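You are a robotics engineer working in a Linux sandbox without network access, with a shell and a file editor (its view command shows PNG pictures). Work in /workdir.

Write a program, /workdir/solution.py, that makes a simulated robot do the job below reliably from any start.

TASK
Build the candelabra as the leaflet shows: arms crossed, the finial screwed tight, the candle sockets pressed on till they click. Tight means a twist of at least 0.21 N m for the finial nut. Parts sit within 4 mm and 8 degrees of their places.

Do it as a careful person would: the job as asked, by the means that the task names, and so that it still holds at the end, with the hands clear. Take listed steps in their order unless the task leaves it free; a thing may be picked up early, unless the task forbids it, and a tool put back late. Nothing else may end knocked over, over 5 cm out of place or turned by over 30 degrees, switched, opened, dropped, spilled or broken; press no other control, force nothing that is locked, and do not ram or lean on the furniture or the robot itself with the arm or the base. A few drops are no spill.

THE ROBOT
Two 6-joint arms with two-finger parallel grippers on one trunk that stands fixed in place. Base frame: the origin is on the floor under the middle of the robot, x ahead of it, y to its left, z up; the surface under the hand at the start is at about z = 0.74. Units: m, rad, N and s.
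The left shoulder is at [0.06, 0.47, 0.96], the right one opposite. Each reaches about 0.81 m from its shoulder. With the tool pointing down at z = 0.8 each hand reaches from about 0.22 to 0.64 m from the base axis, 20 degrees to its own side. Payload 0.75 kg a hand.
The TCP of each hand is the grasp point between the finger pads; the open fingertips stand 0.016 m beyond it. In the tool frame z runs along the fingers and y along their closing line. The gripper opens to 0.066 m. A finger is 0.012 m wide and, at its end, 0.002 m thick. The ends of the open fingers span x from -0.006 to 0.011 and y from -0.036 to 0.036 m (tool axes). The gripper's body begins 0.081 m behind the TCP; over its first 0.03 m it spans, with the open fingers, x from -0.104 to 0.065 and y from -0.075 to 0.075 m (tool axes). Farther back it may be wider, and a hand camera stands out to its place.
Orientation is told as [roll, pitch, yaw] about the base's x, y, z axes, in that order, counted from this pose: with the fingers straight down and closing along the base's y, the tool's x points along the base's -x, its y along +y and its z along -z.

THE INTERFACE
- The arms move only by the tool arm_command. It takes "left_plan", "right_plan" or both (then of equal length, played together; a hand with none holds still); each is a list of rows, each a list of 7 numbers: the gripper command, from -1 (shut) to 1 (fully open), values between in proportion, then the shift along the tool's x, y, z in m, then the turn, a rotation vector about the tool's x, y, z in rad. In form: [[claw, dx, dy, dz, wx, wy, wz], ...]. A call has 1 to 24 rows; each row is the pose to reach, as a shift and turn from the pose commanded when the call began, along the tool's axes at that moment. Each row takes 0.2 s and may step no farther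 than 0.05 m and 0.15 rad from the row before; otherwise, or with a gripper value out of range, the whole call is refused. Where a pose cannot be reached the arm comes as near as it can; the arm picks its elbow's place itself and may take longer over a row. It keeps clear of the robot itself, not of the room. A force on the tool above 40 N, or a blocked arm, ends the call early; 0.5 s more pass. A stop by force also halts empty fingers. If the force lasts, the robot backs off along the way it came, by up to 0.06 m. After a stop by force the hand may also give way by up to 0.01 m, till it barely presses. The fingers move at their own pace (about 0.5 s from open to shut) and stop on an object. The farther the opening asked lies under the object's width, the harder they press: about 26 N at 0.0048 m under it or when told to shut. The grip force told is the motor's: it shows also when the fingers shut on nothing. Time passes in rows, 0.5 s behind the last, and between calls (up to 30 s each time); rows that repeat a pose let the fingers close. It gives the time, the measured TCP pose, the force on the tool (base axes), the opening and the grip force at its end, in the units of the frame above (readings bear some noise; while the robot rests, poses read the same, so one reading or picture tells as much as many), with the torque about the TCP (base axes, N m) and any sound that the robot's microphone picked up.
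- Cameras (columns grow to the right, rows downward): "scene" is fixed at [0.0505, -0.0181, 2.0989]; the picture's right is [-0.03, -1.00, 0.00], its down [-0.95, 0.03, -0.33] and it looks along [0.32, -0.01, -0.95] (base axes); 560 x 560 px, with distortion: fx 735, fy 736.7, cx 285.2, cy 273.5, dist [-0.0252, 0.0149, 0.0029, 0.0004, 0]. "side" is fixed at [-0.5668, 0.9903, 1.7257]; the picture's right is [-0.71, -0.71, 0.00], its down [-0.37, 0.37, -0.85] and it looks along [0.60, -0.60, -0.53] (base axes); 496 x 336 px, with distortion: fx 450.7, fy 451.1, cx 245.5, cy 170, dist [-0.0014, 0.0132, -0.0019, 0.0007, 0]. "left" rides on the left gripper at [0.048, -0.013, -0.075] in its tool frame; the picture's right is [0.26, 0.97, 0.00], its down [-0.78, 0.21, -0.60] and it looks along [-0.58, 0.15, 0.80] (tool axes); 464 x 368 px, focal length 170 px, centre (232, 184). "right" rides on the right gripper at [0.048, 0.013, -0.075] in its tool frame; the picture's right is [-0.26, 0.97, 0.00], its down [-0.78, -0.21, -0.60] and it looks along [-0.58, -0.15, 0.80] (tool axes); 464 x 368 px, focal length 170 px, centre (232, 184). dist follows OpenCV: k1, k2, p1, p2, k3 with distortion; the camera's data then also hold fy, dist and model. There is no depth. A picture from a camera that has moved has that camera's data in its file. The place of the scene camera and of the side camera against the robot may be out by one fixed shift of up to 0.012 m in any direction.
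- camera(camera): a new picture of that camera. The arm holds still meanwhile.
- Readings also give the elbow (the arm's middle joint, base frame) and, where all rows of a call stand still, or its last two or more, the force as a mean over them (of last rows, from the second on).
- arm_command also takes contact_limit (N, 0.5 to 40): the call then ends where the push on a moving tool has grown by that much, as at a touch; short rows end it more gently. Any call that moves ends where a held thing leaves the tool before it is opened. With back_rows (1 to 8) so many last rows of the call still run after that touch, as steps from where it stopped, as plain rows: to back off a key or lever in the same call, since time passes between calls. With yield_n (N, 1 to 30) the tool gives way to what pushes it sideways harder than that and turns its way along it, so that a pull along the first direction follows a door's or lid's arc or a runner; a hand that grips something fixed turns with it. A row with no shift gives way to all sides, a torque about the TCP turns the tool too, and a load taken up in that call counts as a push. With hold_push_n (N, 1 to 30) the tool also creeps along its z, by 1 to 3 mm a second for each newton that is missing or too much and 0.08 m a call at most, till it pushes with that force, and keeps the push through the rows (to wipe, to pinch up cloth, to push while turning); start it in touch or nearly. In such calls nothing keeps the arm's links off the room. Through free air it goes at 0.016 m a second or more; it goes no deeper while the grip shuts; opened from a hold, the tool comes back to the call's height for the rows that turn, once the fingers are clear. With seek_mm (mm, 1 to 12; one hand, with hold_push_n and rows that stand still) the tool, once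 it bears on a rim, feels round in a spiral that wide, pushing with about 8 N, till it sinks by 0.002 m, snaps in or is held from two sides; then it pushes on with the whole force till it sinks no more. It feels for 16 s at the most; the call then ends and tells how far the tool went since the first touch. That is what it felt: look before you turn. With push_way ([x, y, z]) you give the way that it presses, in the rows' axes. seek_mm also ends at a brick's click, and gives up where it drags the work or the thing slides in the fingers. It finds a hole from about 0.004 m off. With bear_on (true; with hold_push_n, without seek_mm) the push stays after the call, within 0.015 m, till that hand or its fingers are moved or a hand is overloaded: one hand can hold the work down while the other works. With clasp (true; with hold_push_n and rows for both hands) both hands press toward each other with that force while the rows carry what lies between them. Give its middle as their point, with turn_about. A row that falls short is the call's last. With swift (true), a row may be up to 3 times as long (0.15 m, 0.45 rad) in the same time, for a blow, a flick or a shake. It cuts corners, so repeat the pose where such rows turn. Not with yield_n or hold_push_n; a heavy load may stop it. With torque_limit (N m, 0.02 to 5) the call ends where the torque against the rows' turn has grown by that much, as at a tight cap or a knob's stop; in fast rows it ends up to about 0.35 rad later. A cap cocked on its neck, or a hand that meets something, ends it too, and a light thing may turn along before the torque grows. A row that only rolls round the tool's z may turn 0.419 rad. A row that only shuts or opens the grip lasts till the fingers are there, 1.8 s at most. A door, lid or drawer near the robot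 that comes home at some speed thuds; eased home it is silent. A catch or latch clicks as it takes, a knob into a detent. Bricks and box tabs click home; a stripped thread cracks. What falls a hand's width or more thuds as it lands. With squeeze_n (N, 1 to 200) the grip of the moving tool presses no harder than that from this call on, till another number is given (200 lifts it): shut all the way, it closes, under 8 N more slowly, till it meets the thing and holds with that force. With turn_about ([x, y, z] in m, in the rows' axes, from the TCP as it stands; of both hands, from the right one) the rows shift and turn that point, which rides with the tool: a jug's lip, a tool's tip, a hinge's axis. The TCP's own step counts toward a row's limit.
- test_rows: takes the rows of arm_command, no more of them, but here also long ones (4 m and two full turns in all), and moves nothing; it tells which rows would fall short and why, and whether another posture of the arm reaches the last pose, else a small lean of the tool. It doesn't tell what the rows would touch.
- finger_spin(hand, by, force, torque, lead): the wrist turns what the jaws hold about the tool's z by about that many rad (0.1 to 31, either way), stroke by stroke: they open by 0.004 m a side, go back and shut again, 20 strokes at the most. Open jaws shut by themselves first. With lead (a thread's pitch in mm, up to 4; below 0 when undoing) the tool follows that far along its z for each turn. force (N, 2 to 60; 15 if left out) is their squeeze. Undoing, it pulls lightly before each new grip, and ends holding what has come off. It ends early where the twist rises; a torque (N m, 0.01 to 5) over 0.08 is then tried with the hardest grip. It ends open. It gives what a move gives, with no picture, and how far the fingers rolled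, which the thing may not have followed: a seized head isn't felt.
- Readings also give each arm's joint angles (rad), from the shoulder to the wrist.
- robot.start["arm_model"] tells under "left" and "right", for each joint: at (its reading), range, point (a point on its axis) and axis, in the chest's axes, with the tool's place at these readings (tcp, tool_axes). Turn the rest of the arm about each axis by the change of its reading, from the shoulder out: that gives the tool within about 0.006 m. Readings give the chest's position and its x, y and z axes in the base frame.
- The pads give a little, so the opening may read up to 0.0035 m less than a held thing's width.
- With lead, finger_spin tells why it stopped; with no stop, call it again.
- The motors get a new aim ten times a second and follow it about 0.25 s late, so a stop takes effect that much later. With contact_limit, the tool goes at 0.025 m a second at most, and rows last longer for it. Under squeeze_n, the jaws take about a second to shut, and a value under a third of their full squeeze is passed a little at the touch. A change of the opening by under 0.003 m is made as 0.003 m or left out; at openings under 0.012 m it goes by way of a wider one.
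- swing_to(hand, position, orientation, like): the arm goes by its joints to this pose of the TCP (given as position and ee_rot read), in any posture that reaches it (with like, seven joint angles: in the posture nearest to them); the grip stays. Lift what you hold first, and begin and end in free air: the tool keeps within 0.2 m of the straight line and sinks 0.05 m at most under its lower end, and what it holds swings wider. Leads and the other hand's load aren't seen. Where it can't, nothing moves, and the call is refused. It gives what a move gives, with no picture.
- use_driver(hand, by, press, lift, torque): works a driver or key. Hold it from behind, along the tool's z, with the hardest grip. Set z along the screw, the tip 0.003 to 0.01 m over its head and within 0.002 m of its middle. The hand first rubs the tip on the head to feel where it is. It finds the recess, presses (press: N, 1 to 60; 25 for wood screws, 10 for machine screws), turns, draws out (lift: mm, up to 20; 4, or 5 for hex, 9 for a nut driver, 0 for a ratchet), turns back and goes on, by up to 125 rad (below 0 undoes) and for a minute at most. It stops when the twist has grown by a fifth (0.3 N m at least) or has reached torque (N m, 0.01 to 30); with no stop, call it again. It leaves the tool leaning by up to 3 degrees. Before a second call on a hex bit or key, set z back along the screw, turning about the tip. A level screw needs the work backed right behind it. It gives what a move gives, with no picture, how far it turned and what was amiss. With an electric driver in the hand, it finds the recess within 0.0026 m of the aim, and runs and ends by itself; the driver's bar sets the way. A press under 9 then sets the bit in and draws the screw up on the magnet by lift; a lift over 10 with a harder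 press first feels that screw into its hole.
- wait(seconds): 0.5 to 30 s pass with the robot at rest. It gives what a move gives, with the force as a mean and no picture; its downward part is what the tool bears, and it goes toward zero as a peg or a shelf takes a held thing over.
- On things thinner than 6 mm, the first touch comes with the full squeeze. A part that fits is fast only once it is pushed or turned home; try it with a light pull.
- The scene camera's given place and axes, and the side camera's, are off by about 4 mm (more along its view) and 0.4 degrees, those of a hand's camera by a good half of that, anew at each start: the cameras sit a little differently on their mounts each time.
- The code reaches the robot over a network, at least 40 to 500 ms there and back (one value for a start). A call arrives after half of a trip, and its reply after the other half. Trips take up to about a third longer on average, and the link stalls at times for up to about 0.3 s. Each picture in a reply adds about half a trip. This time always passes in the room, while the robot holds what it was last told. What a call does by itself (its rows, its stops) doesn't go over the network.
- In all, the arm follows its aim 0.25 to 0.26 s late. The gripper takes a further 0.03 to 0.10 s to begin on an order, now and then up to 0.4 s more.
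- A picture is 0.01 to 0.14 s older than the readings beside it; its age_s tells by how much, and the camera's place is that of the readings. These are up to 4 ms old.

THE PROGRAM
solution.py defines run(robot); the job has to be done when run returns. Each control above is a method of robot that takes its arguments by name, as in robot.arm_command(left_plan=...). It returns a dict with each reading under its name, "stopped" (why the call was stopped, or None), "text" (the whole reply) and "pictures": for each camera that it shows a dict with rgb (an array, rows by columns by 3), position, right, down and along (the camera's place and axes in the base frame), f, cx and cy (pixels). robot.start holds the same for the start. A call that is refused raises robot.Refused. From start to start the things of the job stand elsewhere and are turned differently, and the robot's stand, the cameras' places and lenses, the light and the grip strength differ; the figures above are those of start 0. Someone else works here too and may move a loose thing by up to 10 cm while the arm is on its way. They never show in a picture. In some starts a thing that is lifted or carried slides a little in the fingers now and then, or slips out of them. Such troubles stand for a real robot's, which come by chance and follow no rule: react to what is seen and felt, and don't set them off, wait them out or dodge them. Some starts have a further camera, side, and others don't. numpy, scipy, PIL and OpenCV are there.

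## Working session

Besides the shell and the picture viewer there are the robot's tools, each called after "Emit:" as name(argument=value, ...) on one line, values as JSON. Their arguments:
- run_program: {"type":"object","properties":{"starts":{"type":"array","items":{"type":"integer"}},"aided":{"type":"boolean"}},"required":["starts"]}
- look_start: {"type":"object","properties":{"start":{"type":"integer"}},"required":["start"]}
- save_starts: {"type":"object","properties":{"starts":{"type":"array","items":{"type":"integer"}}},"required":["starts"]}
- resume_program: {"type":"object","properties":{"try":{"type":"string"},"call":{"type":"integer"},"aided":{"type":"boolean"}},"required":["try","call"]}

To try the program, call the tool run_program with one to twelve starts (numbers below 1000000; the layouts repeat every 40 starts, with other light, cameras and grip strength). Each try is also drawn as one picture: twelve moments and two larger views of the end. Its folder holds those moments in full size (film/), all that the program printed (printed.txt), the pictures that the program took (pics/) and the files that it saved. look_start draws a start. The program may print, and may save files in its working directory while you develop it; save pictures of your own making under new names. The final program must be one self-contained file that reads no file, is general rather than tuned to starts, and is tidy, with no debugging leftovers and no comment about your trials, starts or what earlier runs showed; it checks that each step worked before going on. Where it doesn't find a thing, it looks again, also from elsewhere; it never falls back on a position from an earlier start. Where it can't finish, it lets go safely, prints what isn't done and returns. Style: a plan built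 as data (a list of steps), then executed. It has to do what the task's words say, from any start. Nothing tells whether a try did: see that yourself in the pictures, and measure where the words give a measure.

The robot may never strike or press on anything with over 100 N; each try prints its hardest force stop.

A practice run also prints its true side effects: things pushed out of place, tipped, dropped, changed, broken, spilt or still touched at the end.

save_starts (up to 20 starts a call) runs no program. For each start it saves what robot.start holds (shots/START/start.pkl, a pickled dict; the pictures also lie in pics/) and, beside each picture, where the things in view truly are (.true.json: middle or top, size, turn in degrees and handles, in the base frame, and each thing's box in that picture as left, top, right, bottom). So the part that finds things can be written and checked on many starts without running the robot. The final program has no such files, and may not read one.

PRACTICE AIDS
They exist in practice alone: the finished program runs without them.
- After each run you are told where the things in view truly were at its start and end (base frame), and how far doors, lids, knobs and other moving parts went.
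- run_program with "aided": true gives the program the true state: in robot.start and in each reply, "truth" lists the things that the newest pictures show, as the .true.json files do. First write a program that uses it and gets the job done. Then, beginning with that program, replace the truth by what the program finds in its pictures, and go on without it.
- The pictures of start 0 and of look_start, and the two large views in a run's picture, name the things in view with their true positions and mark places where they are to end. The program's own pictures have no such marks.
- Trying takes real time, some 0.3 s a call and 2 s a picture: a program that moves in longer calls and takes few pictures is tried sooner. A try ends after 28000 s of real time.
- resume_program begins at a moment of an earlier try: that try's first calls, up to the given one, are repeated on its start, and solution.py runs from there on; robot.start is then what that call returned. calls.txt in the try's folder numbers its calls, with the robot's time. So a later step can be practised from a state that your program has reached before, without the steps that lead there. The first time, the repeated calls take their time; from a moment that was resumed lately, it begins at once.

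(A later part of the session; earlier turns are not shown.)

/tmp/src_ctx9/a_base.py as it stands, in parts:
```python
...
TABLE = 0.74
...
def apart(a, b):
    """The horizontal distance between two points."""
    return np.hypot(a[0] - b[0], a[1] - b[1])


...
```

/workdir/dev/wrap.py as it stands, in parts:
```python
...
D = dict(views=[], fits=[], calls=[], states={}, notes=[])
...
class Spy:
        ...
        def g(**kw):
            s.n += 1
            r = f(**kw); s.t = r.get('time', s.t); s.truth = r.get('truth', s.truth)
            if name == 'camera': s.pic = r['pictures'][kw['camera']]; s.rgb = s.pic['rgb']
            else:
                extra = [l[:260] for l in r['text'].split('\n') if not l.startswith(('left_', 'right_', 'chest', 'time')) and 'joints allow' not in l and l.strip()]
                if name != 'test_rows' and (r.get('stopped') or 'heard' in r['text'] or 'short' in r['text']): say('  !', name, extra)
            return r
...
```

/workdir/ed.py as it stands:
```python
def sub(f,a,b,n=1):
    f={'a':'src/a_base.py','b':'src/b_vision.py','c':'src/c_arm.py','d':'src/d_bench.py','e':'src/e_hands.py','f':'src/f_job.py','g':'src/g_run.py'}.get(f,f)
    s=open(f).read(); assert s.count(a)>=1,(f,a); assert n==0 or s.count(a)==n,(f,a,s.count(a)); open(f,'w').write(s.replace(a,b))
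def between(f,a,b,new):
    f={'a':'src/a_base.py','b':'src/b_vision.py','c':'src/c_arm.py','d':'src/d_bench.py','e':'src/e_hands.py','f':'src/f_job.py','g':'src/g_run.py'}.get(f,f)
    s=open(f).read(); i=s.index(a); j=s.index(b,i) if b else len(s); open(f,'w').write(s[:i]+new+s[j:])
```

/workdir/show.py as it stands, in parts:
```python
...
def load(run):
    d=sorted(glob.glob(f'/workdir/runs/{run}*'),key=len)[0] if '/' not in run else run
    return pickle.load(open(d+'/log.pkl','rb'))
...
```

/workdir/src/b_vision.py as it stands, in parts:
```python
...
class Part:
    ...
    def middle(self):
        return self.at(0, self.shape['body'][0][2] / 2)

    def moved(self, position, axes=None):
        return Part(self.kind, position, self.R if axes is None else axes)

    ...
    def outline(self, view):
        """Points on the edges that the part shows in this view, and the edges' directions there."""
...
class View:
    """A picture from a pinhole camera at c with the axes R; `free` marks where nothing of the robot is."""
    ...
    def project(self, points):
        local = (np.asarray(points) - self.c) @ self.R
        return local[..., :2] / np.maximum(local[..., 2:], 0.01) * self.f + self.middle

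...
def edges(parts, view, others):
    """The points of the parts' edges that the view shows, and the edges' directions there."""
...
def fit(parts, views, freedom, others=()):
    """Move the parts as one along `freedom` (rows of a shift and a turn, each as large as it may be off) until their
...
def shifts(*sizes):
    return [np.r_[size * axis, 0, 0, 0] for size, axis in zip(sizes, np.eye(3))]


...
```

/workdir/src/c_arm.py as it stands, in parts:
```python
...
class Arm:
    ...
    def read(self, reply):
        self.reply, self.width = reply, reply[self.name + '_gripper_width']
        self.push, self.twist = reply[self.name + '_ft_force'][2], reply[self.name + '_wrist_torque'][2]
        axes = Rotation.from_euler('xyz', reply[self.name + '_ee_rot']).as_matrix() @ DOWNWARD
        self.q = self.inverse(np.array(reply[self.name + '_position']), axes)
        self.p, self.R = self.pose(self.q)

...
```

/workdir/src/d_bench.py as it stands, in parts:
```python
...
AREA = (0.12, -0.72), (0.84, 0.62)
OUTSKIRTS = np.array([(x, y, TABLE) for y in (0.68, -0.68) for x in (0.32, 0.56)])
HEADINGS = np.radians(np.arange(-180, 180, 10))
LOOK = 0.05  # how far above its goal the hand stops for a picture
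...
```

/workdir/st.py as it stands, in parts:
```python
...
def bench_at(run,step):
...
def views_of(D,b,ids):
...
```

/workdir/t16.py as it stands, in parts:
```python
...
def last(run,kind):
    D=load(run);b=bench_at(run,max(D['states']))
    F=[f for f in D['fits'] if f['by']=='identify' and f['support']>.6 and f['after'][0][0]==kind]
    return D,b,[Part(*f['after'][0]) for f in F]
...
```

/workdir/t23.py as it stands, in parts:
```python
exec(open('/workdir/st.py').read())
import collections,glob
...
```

```bash
cd /workdir && python - <<'E'
from ed import *
sub('d',"""OUTSKIRTS = np.array([(x, y, TABLE) for y in (0.68, -0.68) for x in (0.32, 0.56)])
""","")
E
for s in 52 48 47; do echo == $s; cut -c1-130 runs/063_start$s/printed_full.txt | awk '/DROP ring|held thing left.*right hand|right hand.*held thing left/{f=1} /DROP spacer/&&'$s'==47{f=1} f' | grep "identify\|DROP\|Could\|pick\|pull" | head -14; done; grep find_candles runs/063_start4[23]/printed_full.txt | cut -c1-110 | awk '{print $7}' | xargs; grep "identify\|DROP\|Could" runs/063_start43/printed_full.txt | head -12 | cut -c1-130
```

```text
== 52
[640 1194s]   DROP ring [ 0.427  -0.176   0.9246] 7 20
[642 1197s] Could not put on drip ring 2: dropped.
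[670 1258s]    fit 295 identify ring 3 views sup 0.34 [ 0.4486 -0.1642  0.747 ] tilt 180 yaw 180
[677 1279s]    fit 296 identify ring 3 views sup 0.16 [ 0.262  -0.4561  0.747 ] tilt 180 yaw 180
[729 1370s]    fit 297 identify ring 1 views sup 0.36 [0.6506 0.1994 0.747 ] tilt 0 yaw 0
[735 1388s]    fit 298 identify ring 1 views sup 0.21 [ 0.6547 -0.1729  0.747 ] tilt 180 yaw 180
[741 1403s]    fit 299 identify ring 3 views sup 0.36 [ 0.4573 -0.1698  0.747 ] tilt 180 yaw 180
[770 1468s]   pick ring [ 0.3575 -0.4199] right cost 0.34 lean 0.45 -> [0.4134 0.0347 0.9205]
[795 1511s]   pick ring [ 0.5943 -0.4167] right cost 0.02 lean 0.00 -> [0.2271 0.0073 0.9215]
[817 1551s] Could not put on drip ring 4: no ring is to be seen.
[832 1584s]    fit 334 identify ring 3 views sup 0.34 [ 0.4494 -0.1709  0.747 ] tilt 0 yaw 0
[840 1607s]    fit 335 identify ring 3 views sup 0.18 [ 0.2584 -0.449   0.747 ] tilt 0 yaw 0
[892 1699s]    fit 336 identify ring 1 views sup 0.40 [0.6508 0.1997 0.747 ] tilt 0 yaw 0
[898 1716s]    fit 337 identify ring 1 views sup 0.17 [ 0.6526 -0.1722  0.747 ] tilt 180 yaw 180
== 48
[723 1418s] Could not put on drip ring 3: stopped in row 7 (right hand): the held thing left the tool; the commanded pose is now t
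[748 1480s]    fit 285 identify ring 2 views sup 0.43 [ 0.6067 -0.1557  0.747 ] tilt 180 yaw 180
[759 1510s]    fit 286 identify ring 3 views sup 0.49 [0.4065 0.1347 0.747 ] tilt 180 yaw 180
[759 1510s]    fit 287 identify ring 3 views sup 0.49 [0.4065 0.1347 0.747 ] tilt 180 yaw 180
[769 1537s]    fit 288 identify ring 3 views sup 0.17 [ 0.4128 -0.3111  0.747 ] tilt 0 yaw 0
[819 1624s]    fit 289 identify ring 2 views sup 0.54 [ 0.6079 -0.1554  0.747 ] tilt 180 yaw 180
[830 1656s]    fit 290 identify ring 3 views sup 0.46 [0.4063 0.1348 0.747 ] tilt 180 yaw 180
[839 1683s]    fit 291 identify ring 2 views sup 0.21 [ 0.6073 -0.0607  0.747 ] tilt 180 yaw 180
[839 1683s]    fit 292 identify ring 2 views sup 0.23 [ 0.6116 -0.0616  0.747 ] tilt 180 yaw 180
[868 1750s] Could not put on drip ring 3: no ring is to be seen.
[880 1776s]    fit 303 identify ring 2 views sup 0.60 [ 0.6067 -0.1553  0.747 ] tilt 180 yaw 180
[891 1808s]    fit 304 identify ring 3 views sup 0.48 [0.4062 0.1347 0.747 ] tilt 180 yaw 180
[891 1808s]    fit 305 identify ring 3 views sup 0.48 [0.4062 0.1347 0.747 ] tilt 180 yaw 180
[901 1834s]    fit 306 identify ring 3 views sup 0.17 [ 0.4164 -0.3201  0.747 ] tilt 180 yaw 180
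== 47
[176 291s]   DROP spacer [0.3463 0.173  0.8819] 7 14
[178 293s] Could not thread the spacer: dropped.
[208 360s]    fit 86 identify spacer 3 views sup 0.67 [0.3596 0.1746 0.7557] tilt 90 yaw 83
[208 360s]   pick spacer [0.3589 0.1681] left cost 4.04 lean 0.33 -> [0.4318 0.1694 0.7557]
[237 410s]    fit 109 identify spacer 3 views sup 0.75 [0.437  0.1741 0.7557] tilt 90 yaw -116
[237 410s]   pick spacer [0.4398 0.1799] left cost 3.70 lean 0.00 -> [0.4318 0.1694 0.7557]
[240 425s]    fit 111 identify spacer 1 views sup 0.51 [0.4402 0.1635 0.7557] tilt 90 yaw 163
[240 425s] Could not thread the spacer: the spacer is not where it was.
[255 455s]    fit 131 identify spacer 3 views sup 0.77 [0.4373 0.174  0.7557] tilt 90 yaw 63
[255 455s]   pick spacer [0.4343 0.1682] left cost 1.80 lean 0.67 -> [0.435 0.175 0.74 ]
[257 459s]    fit 133 identify spacer 1 views sup 0.55 [0.4364 0.1777 0.7465] tilt 0 yaw 0
[257 459s] Could not thread the spacer: the spacer is not where it was.
[271 488s]    fit 153 identify spacer 3 views sup 0.74 [0.4369 0.1739 0.7557] tilt 90 yaw -117
[271 488s]   pick spacer [0.4399 0.1797] left cost 3.93 lean 0.00 -> [0.5283 0.2894 0.7557]
sup sup sup sup sup sup sup sup sup sup sup sup sup sup sup sup sup sup sup sup sup sup sup sup sup sup sup sup sup sup sup sup sup sup sup sup sup sup sup sup sup sup
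[162 259s]    fit 43 identify finial 3 views sup 0.70 [0.3986 0.434  0.7543] tilt 90 yaw 55
[172 279s]   DROP purple bead [0.4767 0.2681 0.8604] 3 12
[174 281s] Could not thread the first purple bead: dropped.
[204 348s]    fit 112 identify purple bead 3 views sup 0.90 [0.4785 0.2674 0.754 ] tilt 0 yaw 0
[204 348s]    fit 113 identify purple bead 3 views sup 0.31 [0.449  0.2557 0.7579] tilt 90 yaw -159
[240 402s]   DROP spacer [0.5315 0.2414 0.8628] 4 13
[242 404s] Could not thread the spacer: dropped.
[272 471s]    fit 180 identify spacer 3 views sup 0.42 [0.5224 0.2288 0.7684] tilt 103 yaw 119
[272 471s]    fit 181 identify spacer 3 views sup 0.88 [0.4852 0.271  0.7465] tilt 0 yaw 0
[306 522s]   DROP pink bead [0.3529 0.0129 0.9503] 9 11
[308 524s] Could not thread the pink bead: dropped.
[338 592s]    fit 243 identify pink bead 3 views sup 0.31 [0.4278 0.4187 0.7579] tilt 90 yaw 173
```

```bash
cd /workdir && cat > t24.py <<'E'
# crops of the views of identify fits: run:fit ...
exec(open('/workdir/st.py').read())
import sys
rows=[]
for a in sys.argv[2:]:
    r,i=a.split(':'); D=load(r); b=bench_at(r,2); f=D['fits'][int(i)]; p=Part(*f['after'][0]); half=int(sys.argv[1])*(2 if p.kind in('arm','candle') else 1); ims=[]
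    sc=max(k for k in range(f['views'][0]) if D['views'][k]['h']=='scene')
    for v in views_of(D,b,[sc]+f['views']):
        h=half//2 if v.id==sc else half
        c=v.project(p.middle).astype(int); big=cv2.copyMakeBorder(np.uint8(v.rgb if v.id==sc else D['views'][v.id]['rgb']),300,300,300,300,0); k=130/h
        im=cv2.resize(big[c[1]+300-h:c[1]+300+h,c[0]+300-h:c[0]+300+h],(260,260),interpolation=cv2.INTER_CUBIC)
        for q in v.project(p.outline(v)[0])[::2]: cv2.circle(im,tuple(((q-c+h+.5)*k).astype(int)),1,(255,255,0),-1)
        cv2.putText(im,a[9:]+' %.2f'%f['support'],(3,14),0,.45,(255,0,0),1); ims.append(im)
    rows.append(np.hstack(ims+[0*im]*(4-len(ims))))
cv2.imwrite('v/m.png',np.vstack(rows)[...,::-1])
E
python t24.py 55 063_start44:306 063_start51:153 063_start52:299 063_start48:286 063_start48:303 063_start47:131; grep -h find_candles runs/063_start4[23]/printed_full.txt | awk '{print $8}' | xargs
```

```text
0.74 0.80 0.69 0.87 0.46 0.58 0.48 0.57 0.48 0.56 0.47 0.56 0.47 0.58 0.49 0.57 0.78 0.82 0.73 0.91 0.57 0.57 0.56 0.56 0.40 0.53 0.67 0.42 0.53 0.67 0.40 0.53 0.67 0.40 0.53 0.67 0.40 0.52 0.67 0.40 0.53 0.67
```

View /workdir/v/m.png

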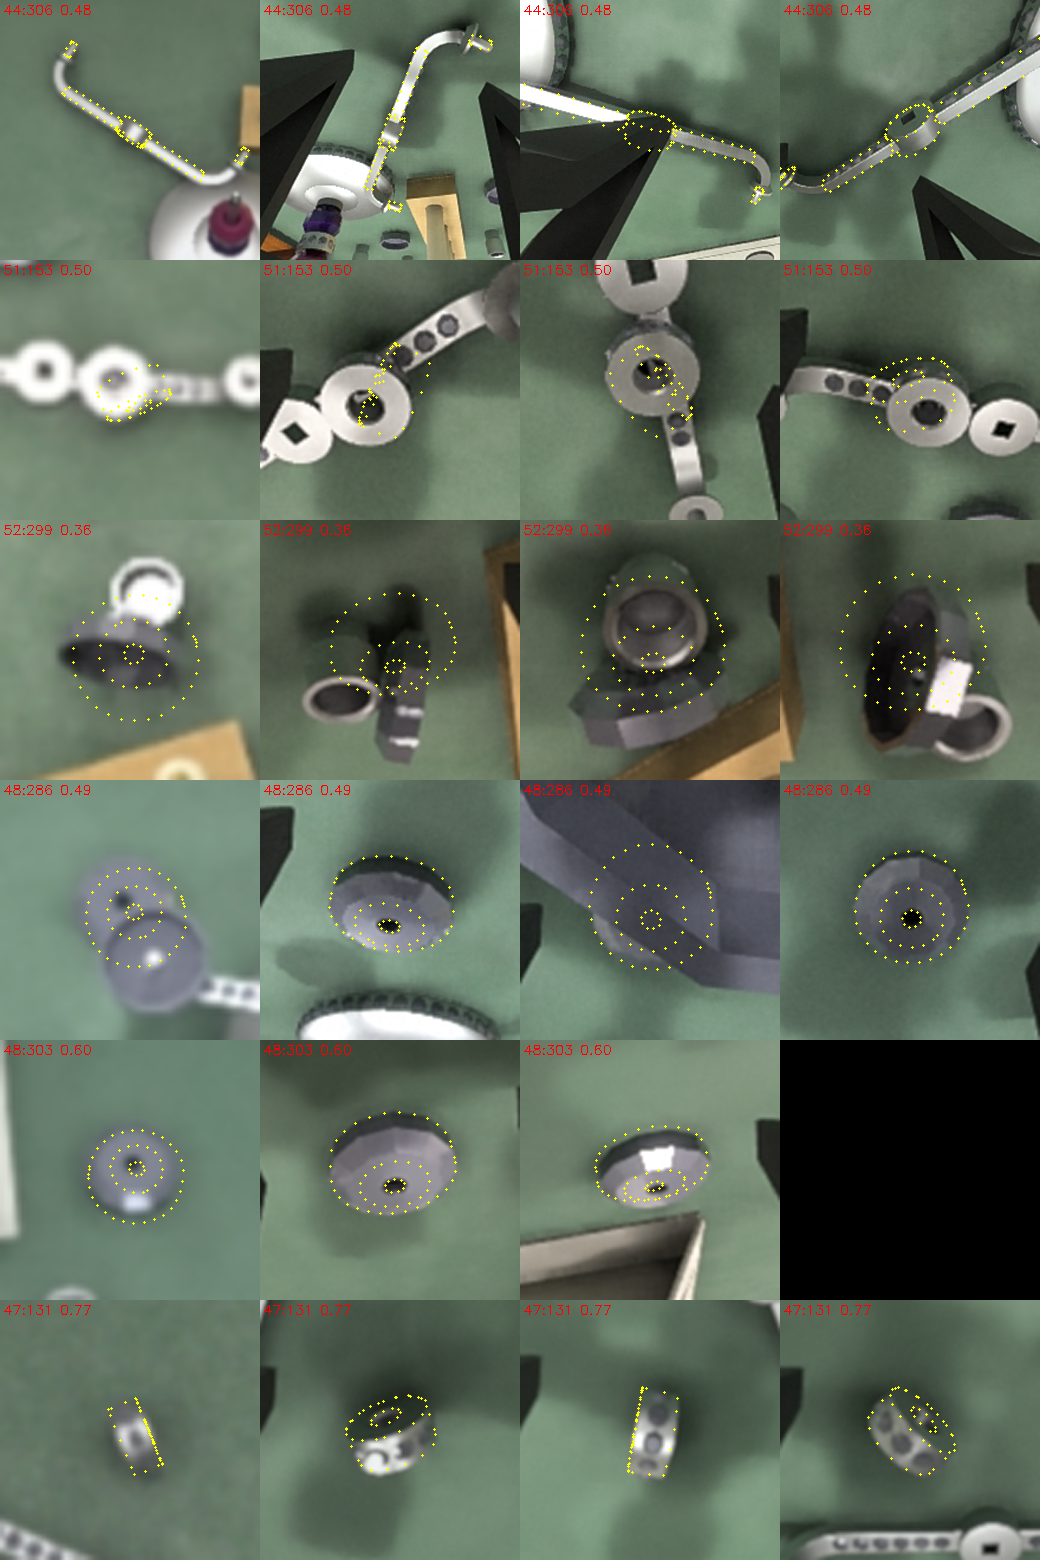

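```bash
cd /workdir && cat > t25.py <<'E'
# build test set of close looks -> /tmp/looks.pkl
exec(open('/workdir/st.py').read())
import glob,pickle
NAME={'arm':'candelabra arm','ring':'drip ring','spacer':'gem spacer','finial':'finial nut','purple bead':'faceted bead','pink bead':'faceted bead','candle':'taper candle','socket':'taper socket'}
out=[]
for run in [r[5:] for r in sorted(glob.glob('runs/058_*')+glob.glob('runs/06[0134]_*'))]:
    D=load(run); b=bench_at(run,max(k for k in D['states'] if k<=3)); seen=set(); last={}
    for i,f in enumerate(D['fits']):
        if f['by']!='identify' or len(f['views'])<2 or tuple(f['views']) in seen: continue
        seen.add(tuple(f['views'])); g=Part(*f['before'][0]); others=[Part(*o) for o in f['others']]
        key=(g.kind,*(g.middle[:2]/.012).round())
        if key in last: continue
        last[key]=1
        T=[np.array(t['middle']) for v in f['views'] for t in (D['views'][v]['truth'] or []) if t['name']==NAME[g.kind] and 'middle' in t]
        T=[t for t in T if apart(t,g.middle)<(.07 if g.kind in('arm','candle') else .04) and t[2]<.81 and all(apart(t,o.middle)>.012 for o in others if NAME.get(o.kind)==NAME[g.kind])]
        views=views_of(D,b,f['views'])
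        for v in views: v.rgb=np.float16(v.rgb); v.free=np.uint8(v.free)
        out.append(dict(run=run,i=i,views=[v.__dict__ for v in views],guess=f['before'][0],others=f['others'],truth=T[0] if T else None,old=f['support'],oldp=f['after'][0]))
pickle.dump(out,open('/tmp/looks.pkl','wb'))
import collections
print(len(out),collections.Counter((o['guess'][0],o['truth'] is not None) for o in out))
for o in out:
    if o['truth'] is not None and o['old']<.72: print(o['run'],o['i'],o['guess'][0],'%.2f'%o['old'],o['truth'],'guess off %.0f'%(1e3*apart(o['truth'],Part(*o['guess']).middle)),'tilt %.0f'%np.degrees(np.arccos(o['oldp'][2][2,2])))
E
python t25.py; ls -la /tmp/looks.pkl
```

```text
298 Counter({('arm', False): 54, ('purple bead', False): 50, ('spacer', False): 38, ('candle', False): 36, ('socket', False): 35, ('ring', False): 34, ('finial', False): 29, ('pink bead', False): 22})
-rw-r--r-- 1 agent agent 1050978437 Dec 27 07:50 /tmp/looks.pkl
```

```bash
cd /workdir && rm /tmp/looks.pkl; python - <<'E'
import pickle
D=pickle.load(open('runs/063_start44/log.pkl','rb'))
print(str(D['views'][D['fits'][306]['view']]['truth'])[:600])
E
df -h /tmp /workdir | tail -2; du -sh runs
```

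```text
[{'name': 'candelabra foot', 'centre': [0.337, -0.046, 0.824], 'size': [0.14, 0.14, 0.169], 'yaw': 158.0, 'tilt': 0, 'foot_top_z': [0.74, 0.909]}, {'name': 'faceted bead', 'centre': [0.574, 0.231, 0.754], 'size': [0.038, 0.036, 0.028], 'yaw': -74.0, 'tilt': 0, 'foot_top_z': [0.74, 0.768]}, {'name': 'gem spacer', 'centre': [0.337, -0.046, 0.808], 'size': [0.032, 0.03, 0.013], 'yaw': 145.0, 'tilt': 0, 'foot_top_z': [0.802, 0.815]}, {'name': 'faceted bead', 'centre': [0.336, -0.046, 0.829], 'size': [0.038, 0.036, 0.028], 'yaw': 106.0, 'tilt': 180, 'foot_top_z': [0.815, 0.843]}, {'name': 'candelab
/dev/vda        252G   17G   65G  21% /
/dev/vda        252G   17G   65G  21% /
15G	runs
```

```bash
cd /workdir && python - <<'E'
s=open('t25.py').read()
s=s.replace("T=[np.array(t['middle']) for v","T=[np.r_[t['centre'],t['tilt']] for v").replace(" and 'middle' in t]","]")
s=s.replace("        for v in views: v.rgb=np.float16(v.rgb); v.free=np.uint8(v.free)\n","""        for v in views:
            c=np.clip(v.project(g.middle),0,[463,367]).astype(int); h=150 if g.kind in('arm','candle') else 100; x0,y0=np.maximum(c-h,0)
            v.rgb=np.uint8(v.rgb.round()); v.free=np.uint8(v.free)
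""").replace("out.append(dict(run","if T or np.random.default_rng(i).random()<.3: out.append(dict(run")
open('t25.py','w').write(s)
E
python t25.py; ls -la /tmp/looks.pkl
```

```text
204 Counter({('purple bead', True): 39, ('arm', True): 32, ('finial', True): 29, ('spacer', True): 23, ('ring', True): 23, ('pink bead', True): 19, ('candle', True): 14, ('candle', False): 5, ('spacer', False): 5, ('socket', False): 5, ('arm', False): 5, ('ring', False): 3, ('purple bead', False): 2})
058_start1 511 candle 0.29 [ 0.472 -0.174  0.769 68.   ] guess off 35 tilt 90
058_start1 517 candle 0.23 [ 0.472 -0.174  0.769 68.   ] guess off 37 tilt 90
058_start17 142 spacer 0.48 [ 0.366  0.203  0.752 22.   ] guess off 17 tilt 90
058_start17 145 spacer 0.62 [ 0.366  0.203  0.752 22.   ] guess off 4 tilt 90
058_start20 93 spacer 0.35 [0.395 0.507 0.746 0.   ] guess off 1 tilt 0
058_start5 156 arm 0.66 [ 0.411  0.278  0.754 90.   ] guess off 14 tilt 90
060_start34 57 purple bead 0.39 [  0.529   0.522   0.754 180.   ] guess off 26 tilt 55
061_start17 191 arm 0.62 [ 0.425  0.315  0.755 90.   ] guess off 18 tilt 90
061_start17 424 ring 0.44 [  0.404   0.049   0.755 159.   ] guess off 5 tilt 180
061_start17 481 ring 0.42 [  0.404   0.049   0.755 159.   ] guess off 2 tilt 180
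061_start5 42 purple bead 0.54 [  0.548   0.618   0.758 124.   ] guess off 20 tilt 93
063_start42 186 arm 0.64 [ 0.454  0.024  0.754 90.   ] guess off 12 tilt 90
063_start43 43 finial 0.70 [ 0.402  0.431  0.754 90.   ] guess off 5 tilt 90
063_start43 247 pink bead 0.33 [ 0.371  0.017  0.77  12.   ] guess off 25 tilt 90
063_start43 250 pink bead 0.71 [ 0.371  0.017  0.77  12.   ] guess off 15 tilt 82
063_start43 327 arm 0.54 [ 0.467  0.     0.754 90.   ] guess off 22 tilt 90
063_start44 305 arm 0.40 [ 0.453  0.024  0.759 78.   ] guess off 53 tilt 90
063_start44 312 arm 0.48 [ 0.453  0.024  0.759 78.   ] guess off 19 tilt 75
063_start44 313 arm 0.37 [ 0.453  0.024  0.759 78.   ] guess off 37 tilt 101
063_start47 86 spacer 0.67 [ 0.363  0.177  0.755 90.   ] guess off 5 tilt 90
063_start47 267 arm 0.62 [ 0.399  0.167  0.754 90.   ] guess off 21 tilt 90
063_start47 358 finial 0.72 [ 0.492  0.416  0.754 90.   ] guess off 4 tilt 90
063_start48 101 ring 0.61 [  0.41    0.134   0.747 180.   ] guess off 6 tilt 180
063_start48 103 arm 0.63 [ 0.454  0.258  0.754 90.   ] guess off 13 tilt 90
063_start48 156 ring 0.60 [  0.41    0.134   0.747 180.   ] guess off 4 tilt 180
063_start48 285 ring 0.43 [  0.608  -0.159   0.747 180.   ] guess off 5 tilt 180
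063_start48 286 ring 0.49 [  0.41    0.134   0.747 180.   ] guess off 8 tilt 180
063_start48 289 ring 0.54 [  0.608  -0.159   0.747 180.   ] guess off 7 tilt 180
063_start51 153 spacer 0.50 [0.54  0.197 0.755 0.   ] guess off 11 tilt 90
063_start52 295 ring 0.34 [ 0.457 -0.175  0.765 77.   ] guess off 3 tilt 180
-rw-r--r-- 1 agent agent 412904102 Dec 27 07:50 /tmp/looks.pkl
```

```bash
cd /workdir && cat > lk.py <<'E'
exec(open('/workdir/st.py').read())
import pickle
L=pickle.load(open('/tmp/looks.pkl','rb'))
def V(o):
    out=[]
    for d in o['views']:
        v=View.__new__(View); v.__dict__.update(d); v.rgb=np.float32(v.rgb); v.free=np.float32(v.free); out.append(v)
    return out
def case(run,i): return next(o for o in L if o['run'].endswith(run) and o['i']==i)
def sheet(items,half,name='v/m.png',size=380,cols=4):
    ims=[]
    for v,p,lab in items:
        c=v.project(p.middle).astype(int); h=half; big=cv2.copyMakeBorder(np.uint8(v.rgb),300,300,300,300,0); k=size/2/h
        im=cv2.resize(big[c[1]+300-h:c[1]+300+h,c[0]+300-h:c[0]+300+h],(size,size),interpolation=cv2.INTER_CUBIC)
        for q in v.project(edges([p],v,[])[0]): cv2.circle(im,tuple(((q-c+h+.5)*k).astype(int)),1,(255,255,0),-1)
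        cv2.putText(im,lab,(3,14),0,.45,(255,0,0),1); ims.append(im)
    ims+=[0*ims[0]]*(-len(ims)%cols)
    cv2.imwrite(name,np.vstack([np.hstack(ims[k:k+cols]) for k in range(0,len(ims),cols)])[...,::-1])
E
cat > t26.py <<'E'
exec(open('/workdir/lk.py').read())
items=[]
for r,i in (('061_start17',191),('063_start43',327),('063_start48',103)):
    o=case(r,i); p=Part(*o['oldp'])
    for v in V(o):
        q=p.moved(p.p); s=fit([q],[v],shifts(.001,.001),[Part(*x) for x in o['others']]); items.append((v,q,'%s %.2f'%(r,s)))
sheet(items,125,size=500,cols=3)
E
python t26.py
```

```text
(no output)
```

View /workdir/v/m.png

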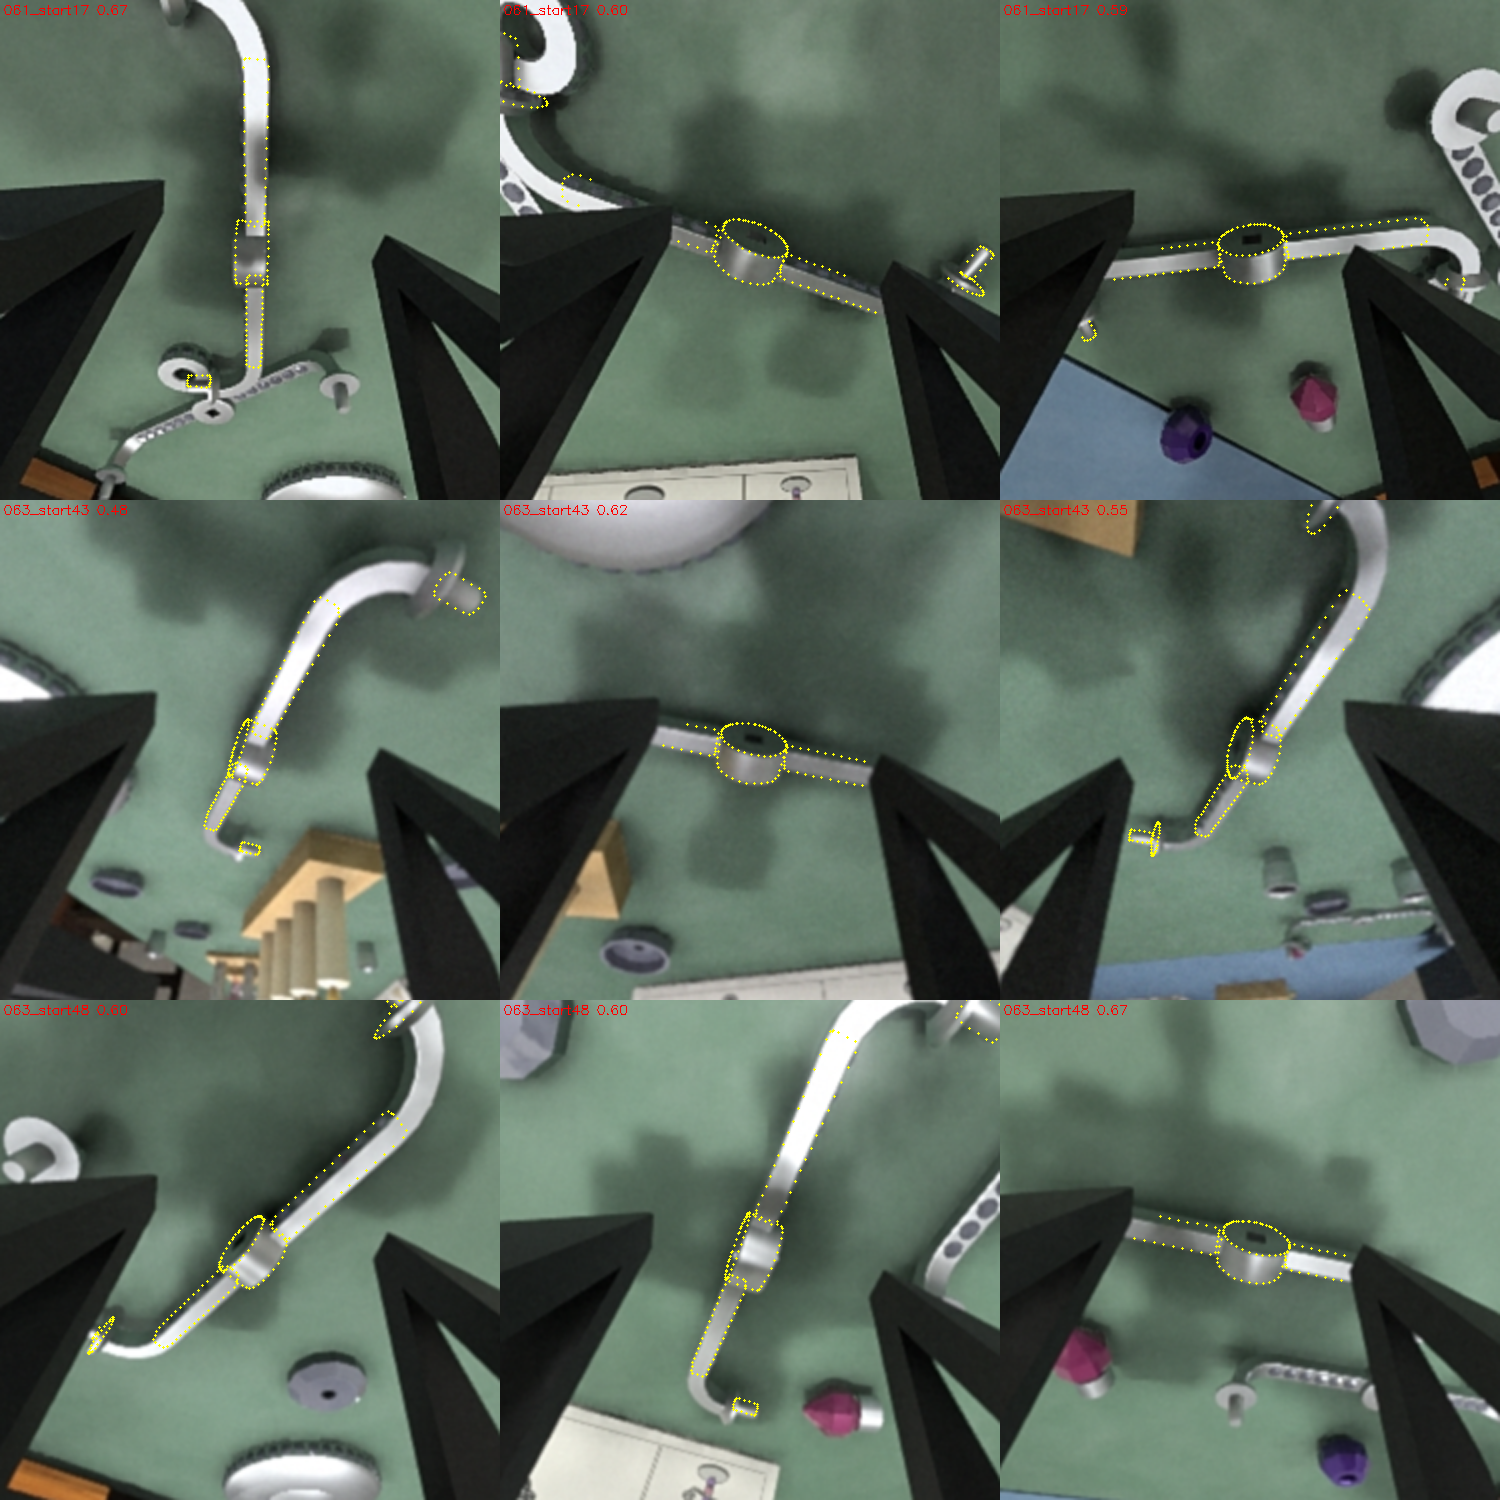

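```bash
cd /workdir; ls; wc -l src/*.py; cat src/a_base.py
```

```text
an1.py
an2.py
an3.py
an4.py
an5.py
an6.py
an7.py
dev
ed.py
exp1.py
fitk.py
kin.py
lay.py
lk.py
mf.py
mi.py
mk.py
mos.py
mv.py
off.py
pics
rect.py
runs
sfm.py
shots
show.py
solution.py
src
st.py
start0
stats.py
t.py
t1.py
t10.py
t11.py
t12.py
t13.py
t14.py
t15.py
t16.py
t17.py
t18.py
t19.py
t2.py
t20.py
t21.py
t22.py
t23.py
t24.py
t25.py
t26.py
t3.py
t4.py
t5.py
t6.py
t7.py
t8.py
t9.py
t_cal.py
t_det.py
t_e.py
t_f.py
t_plan.py
t_rim.py
t_rim2.py
truecam.py
v
    70 src/a_base.py
   505 src/b_vision.py
   312 src/c_arm.py
   451 src/d_bench.py
   213 src/e_hands.py
   412 src/f_job.py
    70 src/g_run.py
  2033 total
"""Build the candelabra of the leaflet with two arms.

The parts are found in the scene camera's picture and then serve as landmarks to calibrate both arms and
their cameras. The job itself is the list PLAN, which is worked off step by step; every step is checked.
"""
import collections
import contextlib
import functools
import itertools

import cv2
import numpy as np
from scipy.optimize import least_squares, linear_sum_assignment
from scipy.spatial.transform import Rotation

TABLE = 0.74
UP = np.array([0.0, 0.0, 1.0])
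DOWNWARD = np.diag([-1.0, 1.0, -1.0])


class Failed(Exception):
    """A step did not work; it may be tried again."""


# ---------------------------------------------------------------- geometry

def turn(vector):
    return cv2.Rodrigues(np.asarray(vector, float))[0]


def turn_of(matrix):
    return Rotation.from_matrix(matrix).as_rotvec()


def rz(angle):
    c, s = np.cos(angle), np.sin(angle)
    return np.array([[c, -s, 0], [s, c, 0], [0, 0, 1]])


def ry(angle):
    c, s = np.cos(angle), np.sin(angle)
    return np.array([[c, 0, s], [0, 1, 0], [-s, 0, c]])


def wrap(angle, period=2 * np.pi):
    return (angle + period / 2) % period - period / 2


def level(angle):
    """The horizontal unit vector at this angle."""
    return np.array([np.cos(angle), np.sin(angle), 0.0])


def bearing(vector):
    return np.arctan2(vector[1], vector[0])


def apart(a, b):
    """The horizontal distance between two points."""
    return np.hypot(a[0] - b[0], a[1] - b[1])


def attitude(heading, lean=0.0):
    """Tool axes: fingers down, then leaned forward along the heading; they close across it."""
    return rz(heading) @ ry(-lean) @ DOWNWARD


def ramp(value, low, high):
    return np.clip((value - low) / (high - low), 0, 1)
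```

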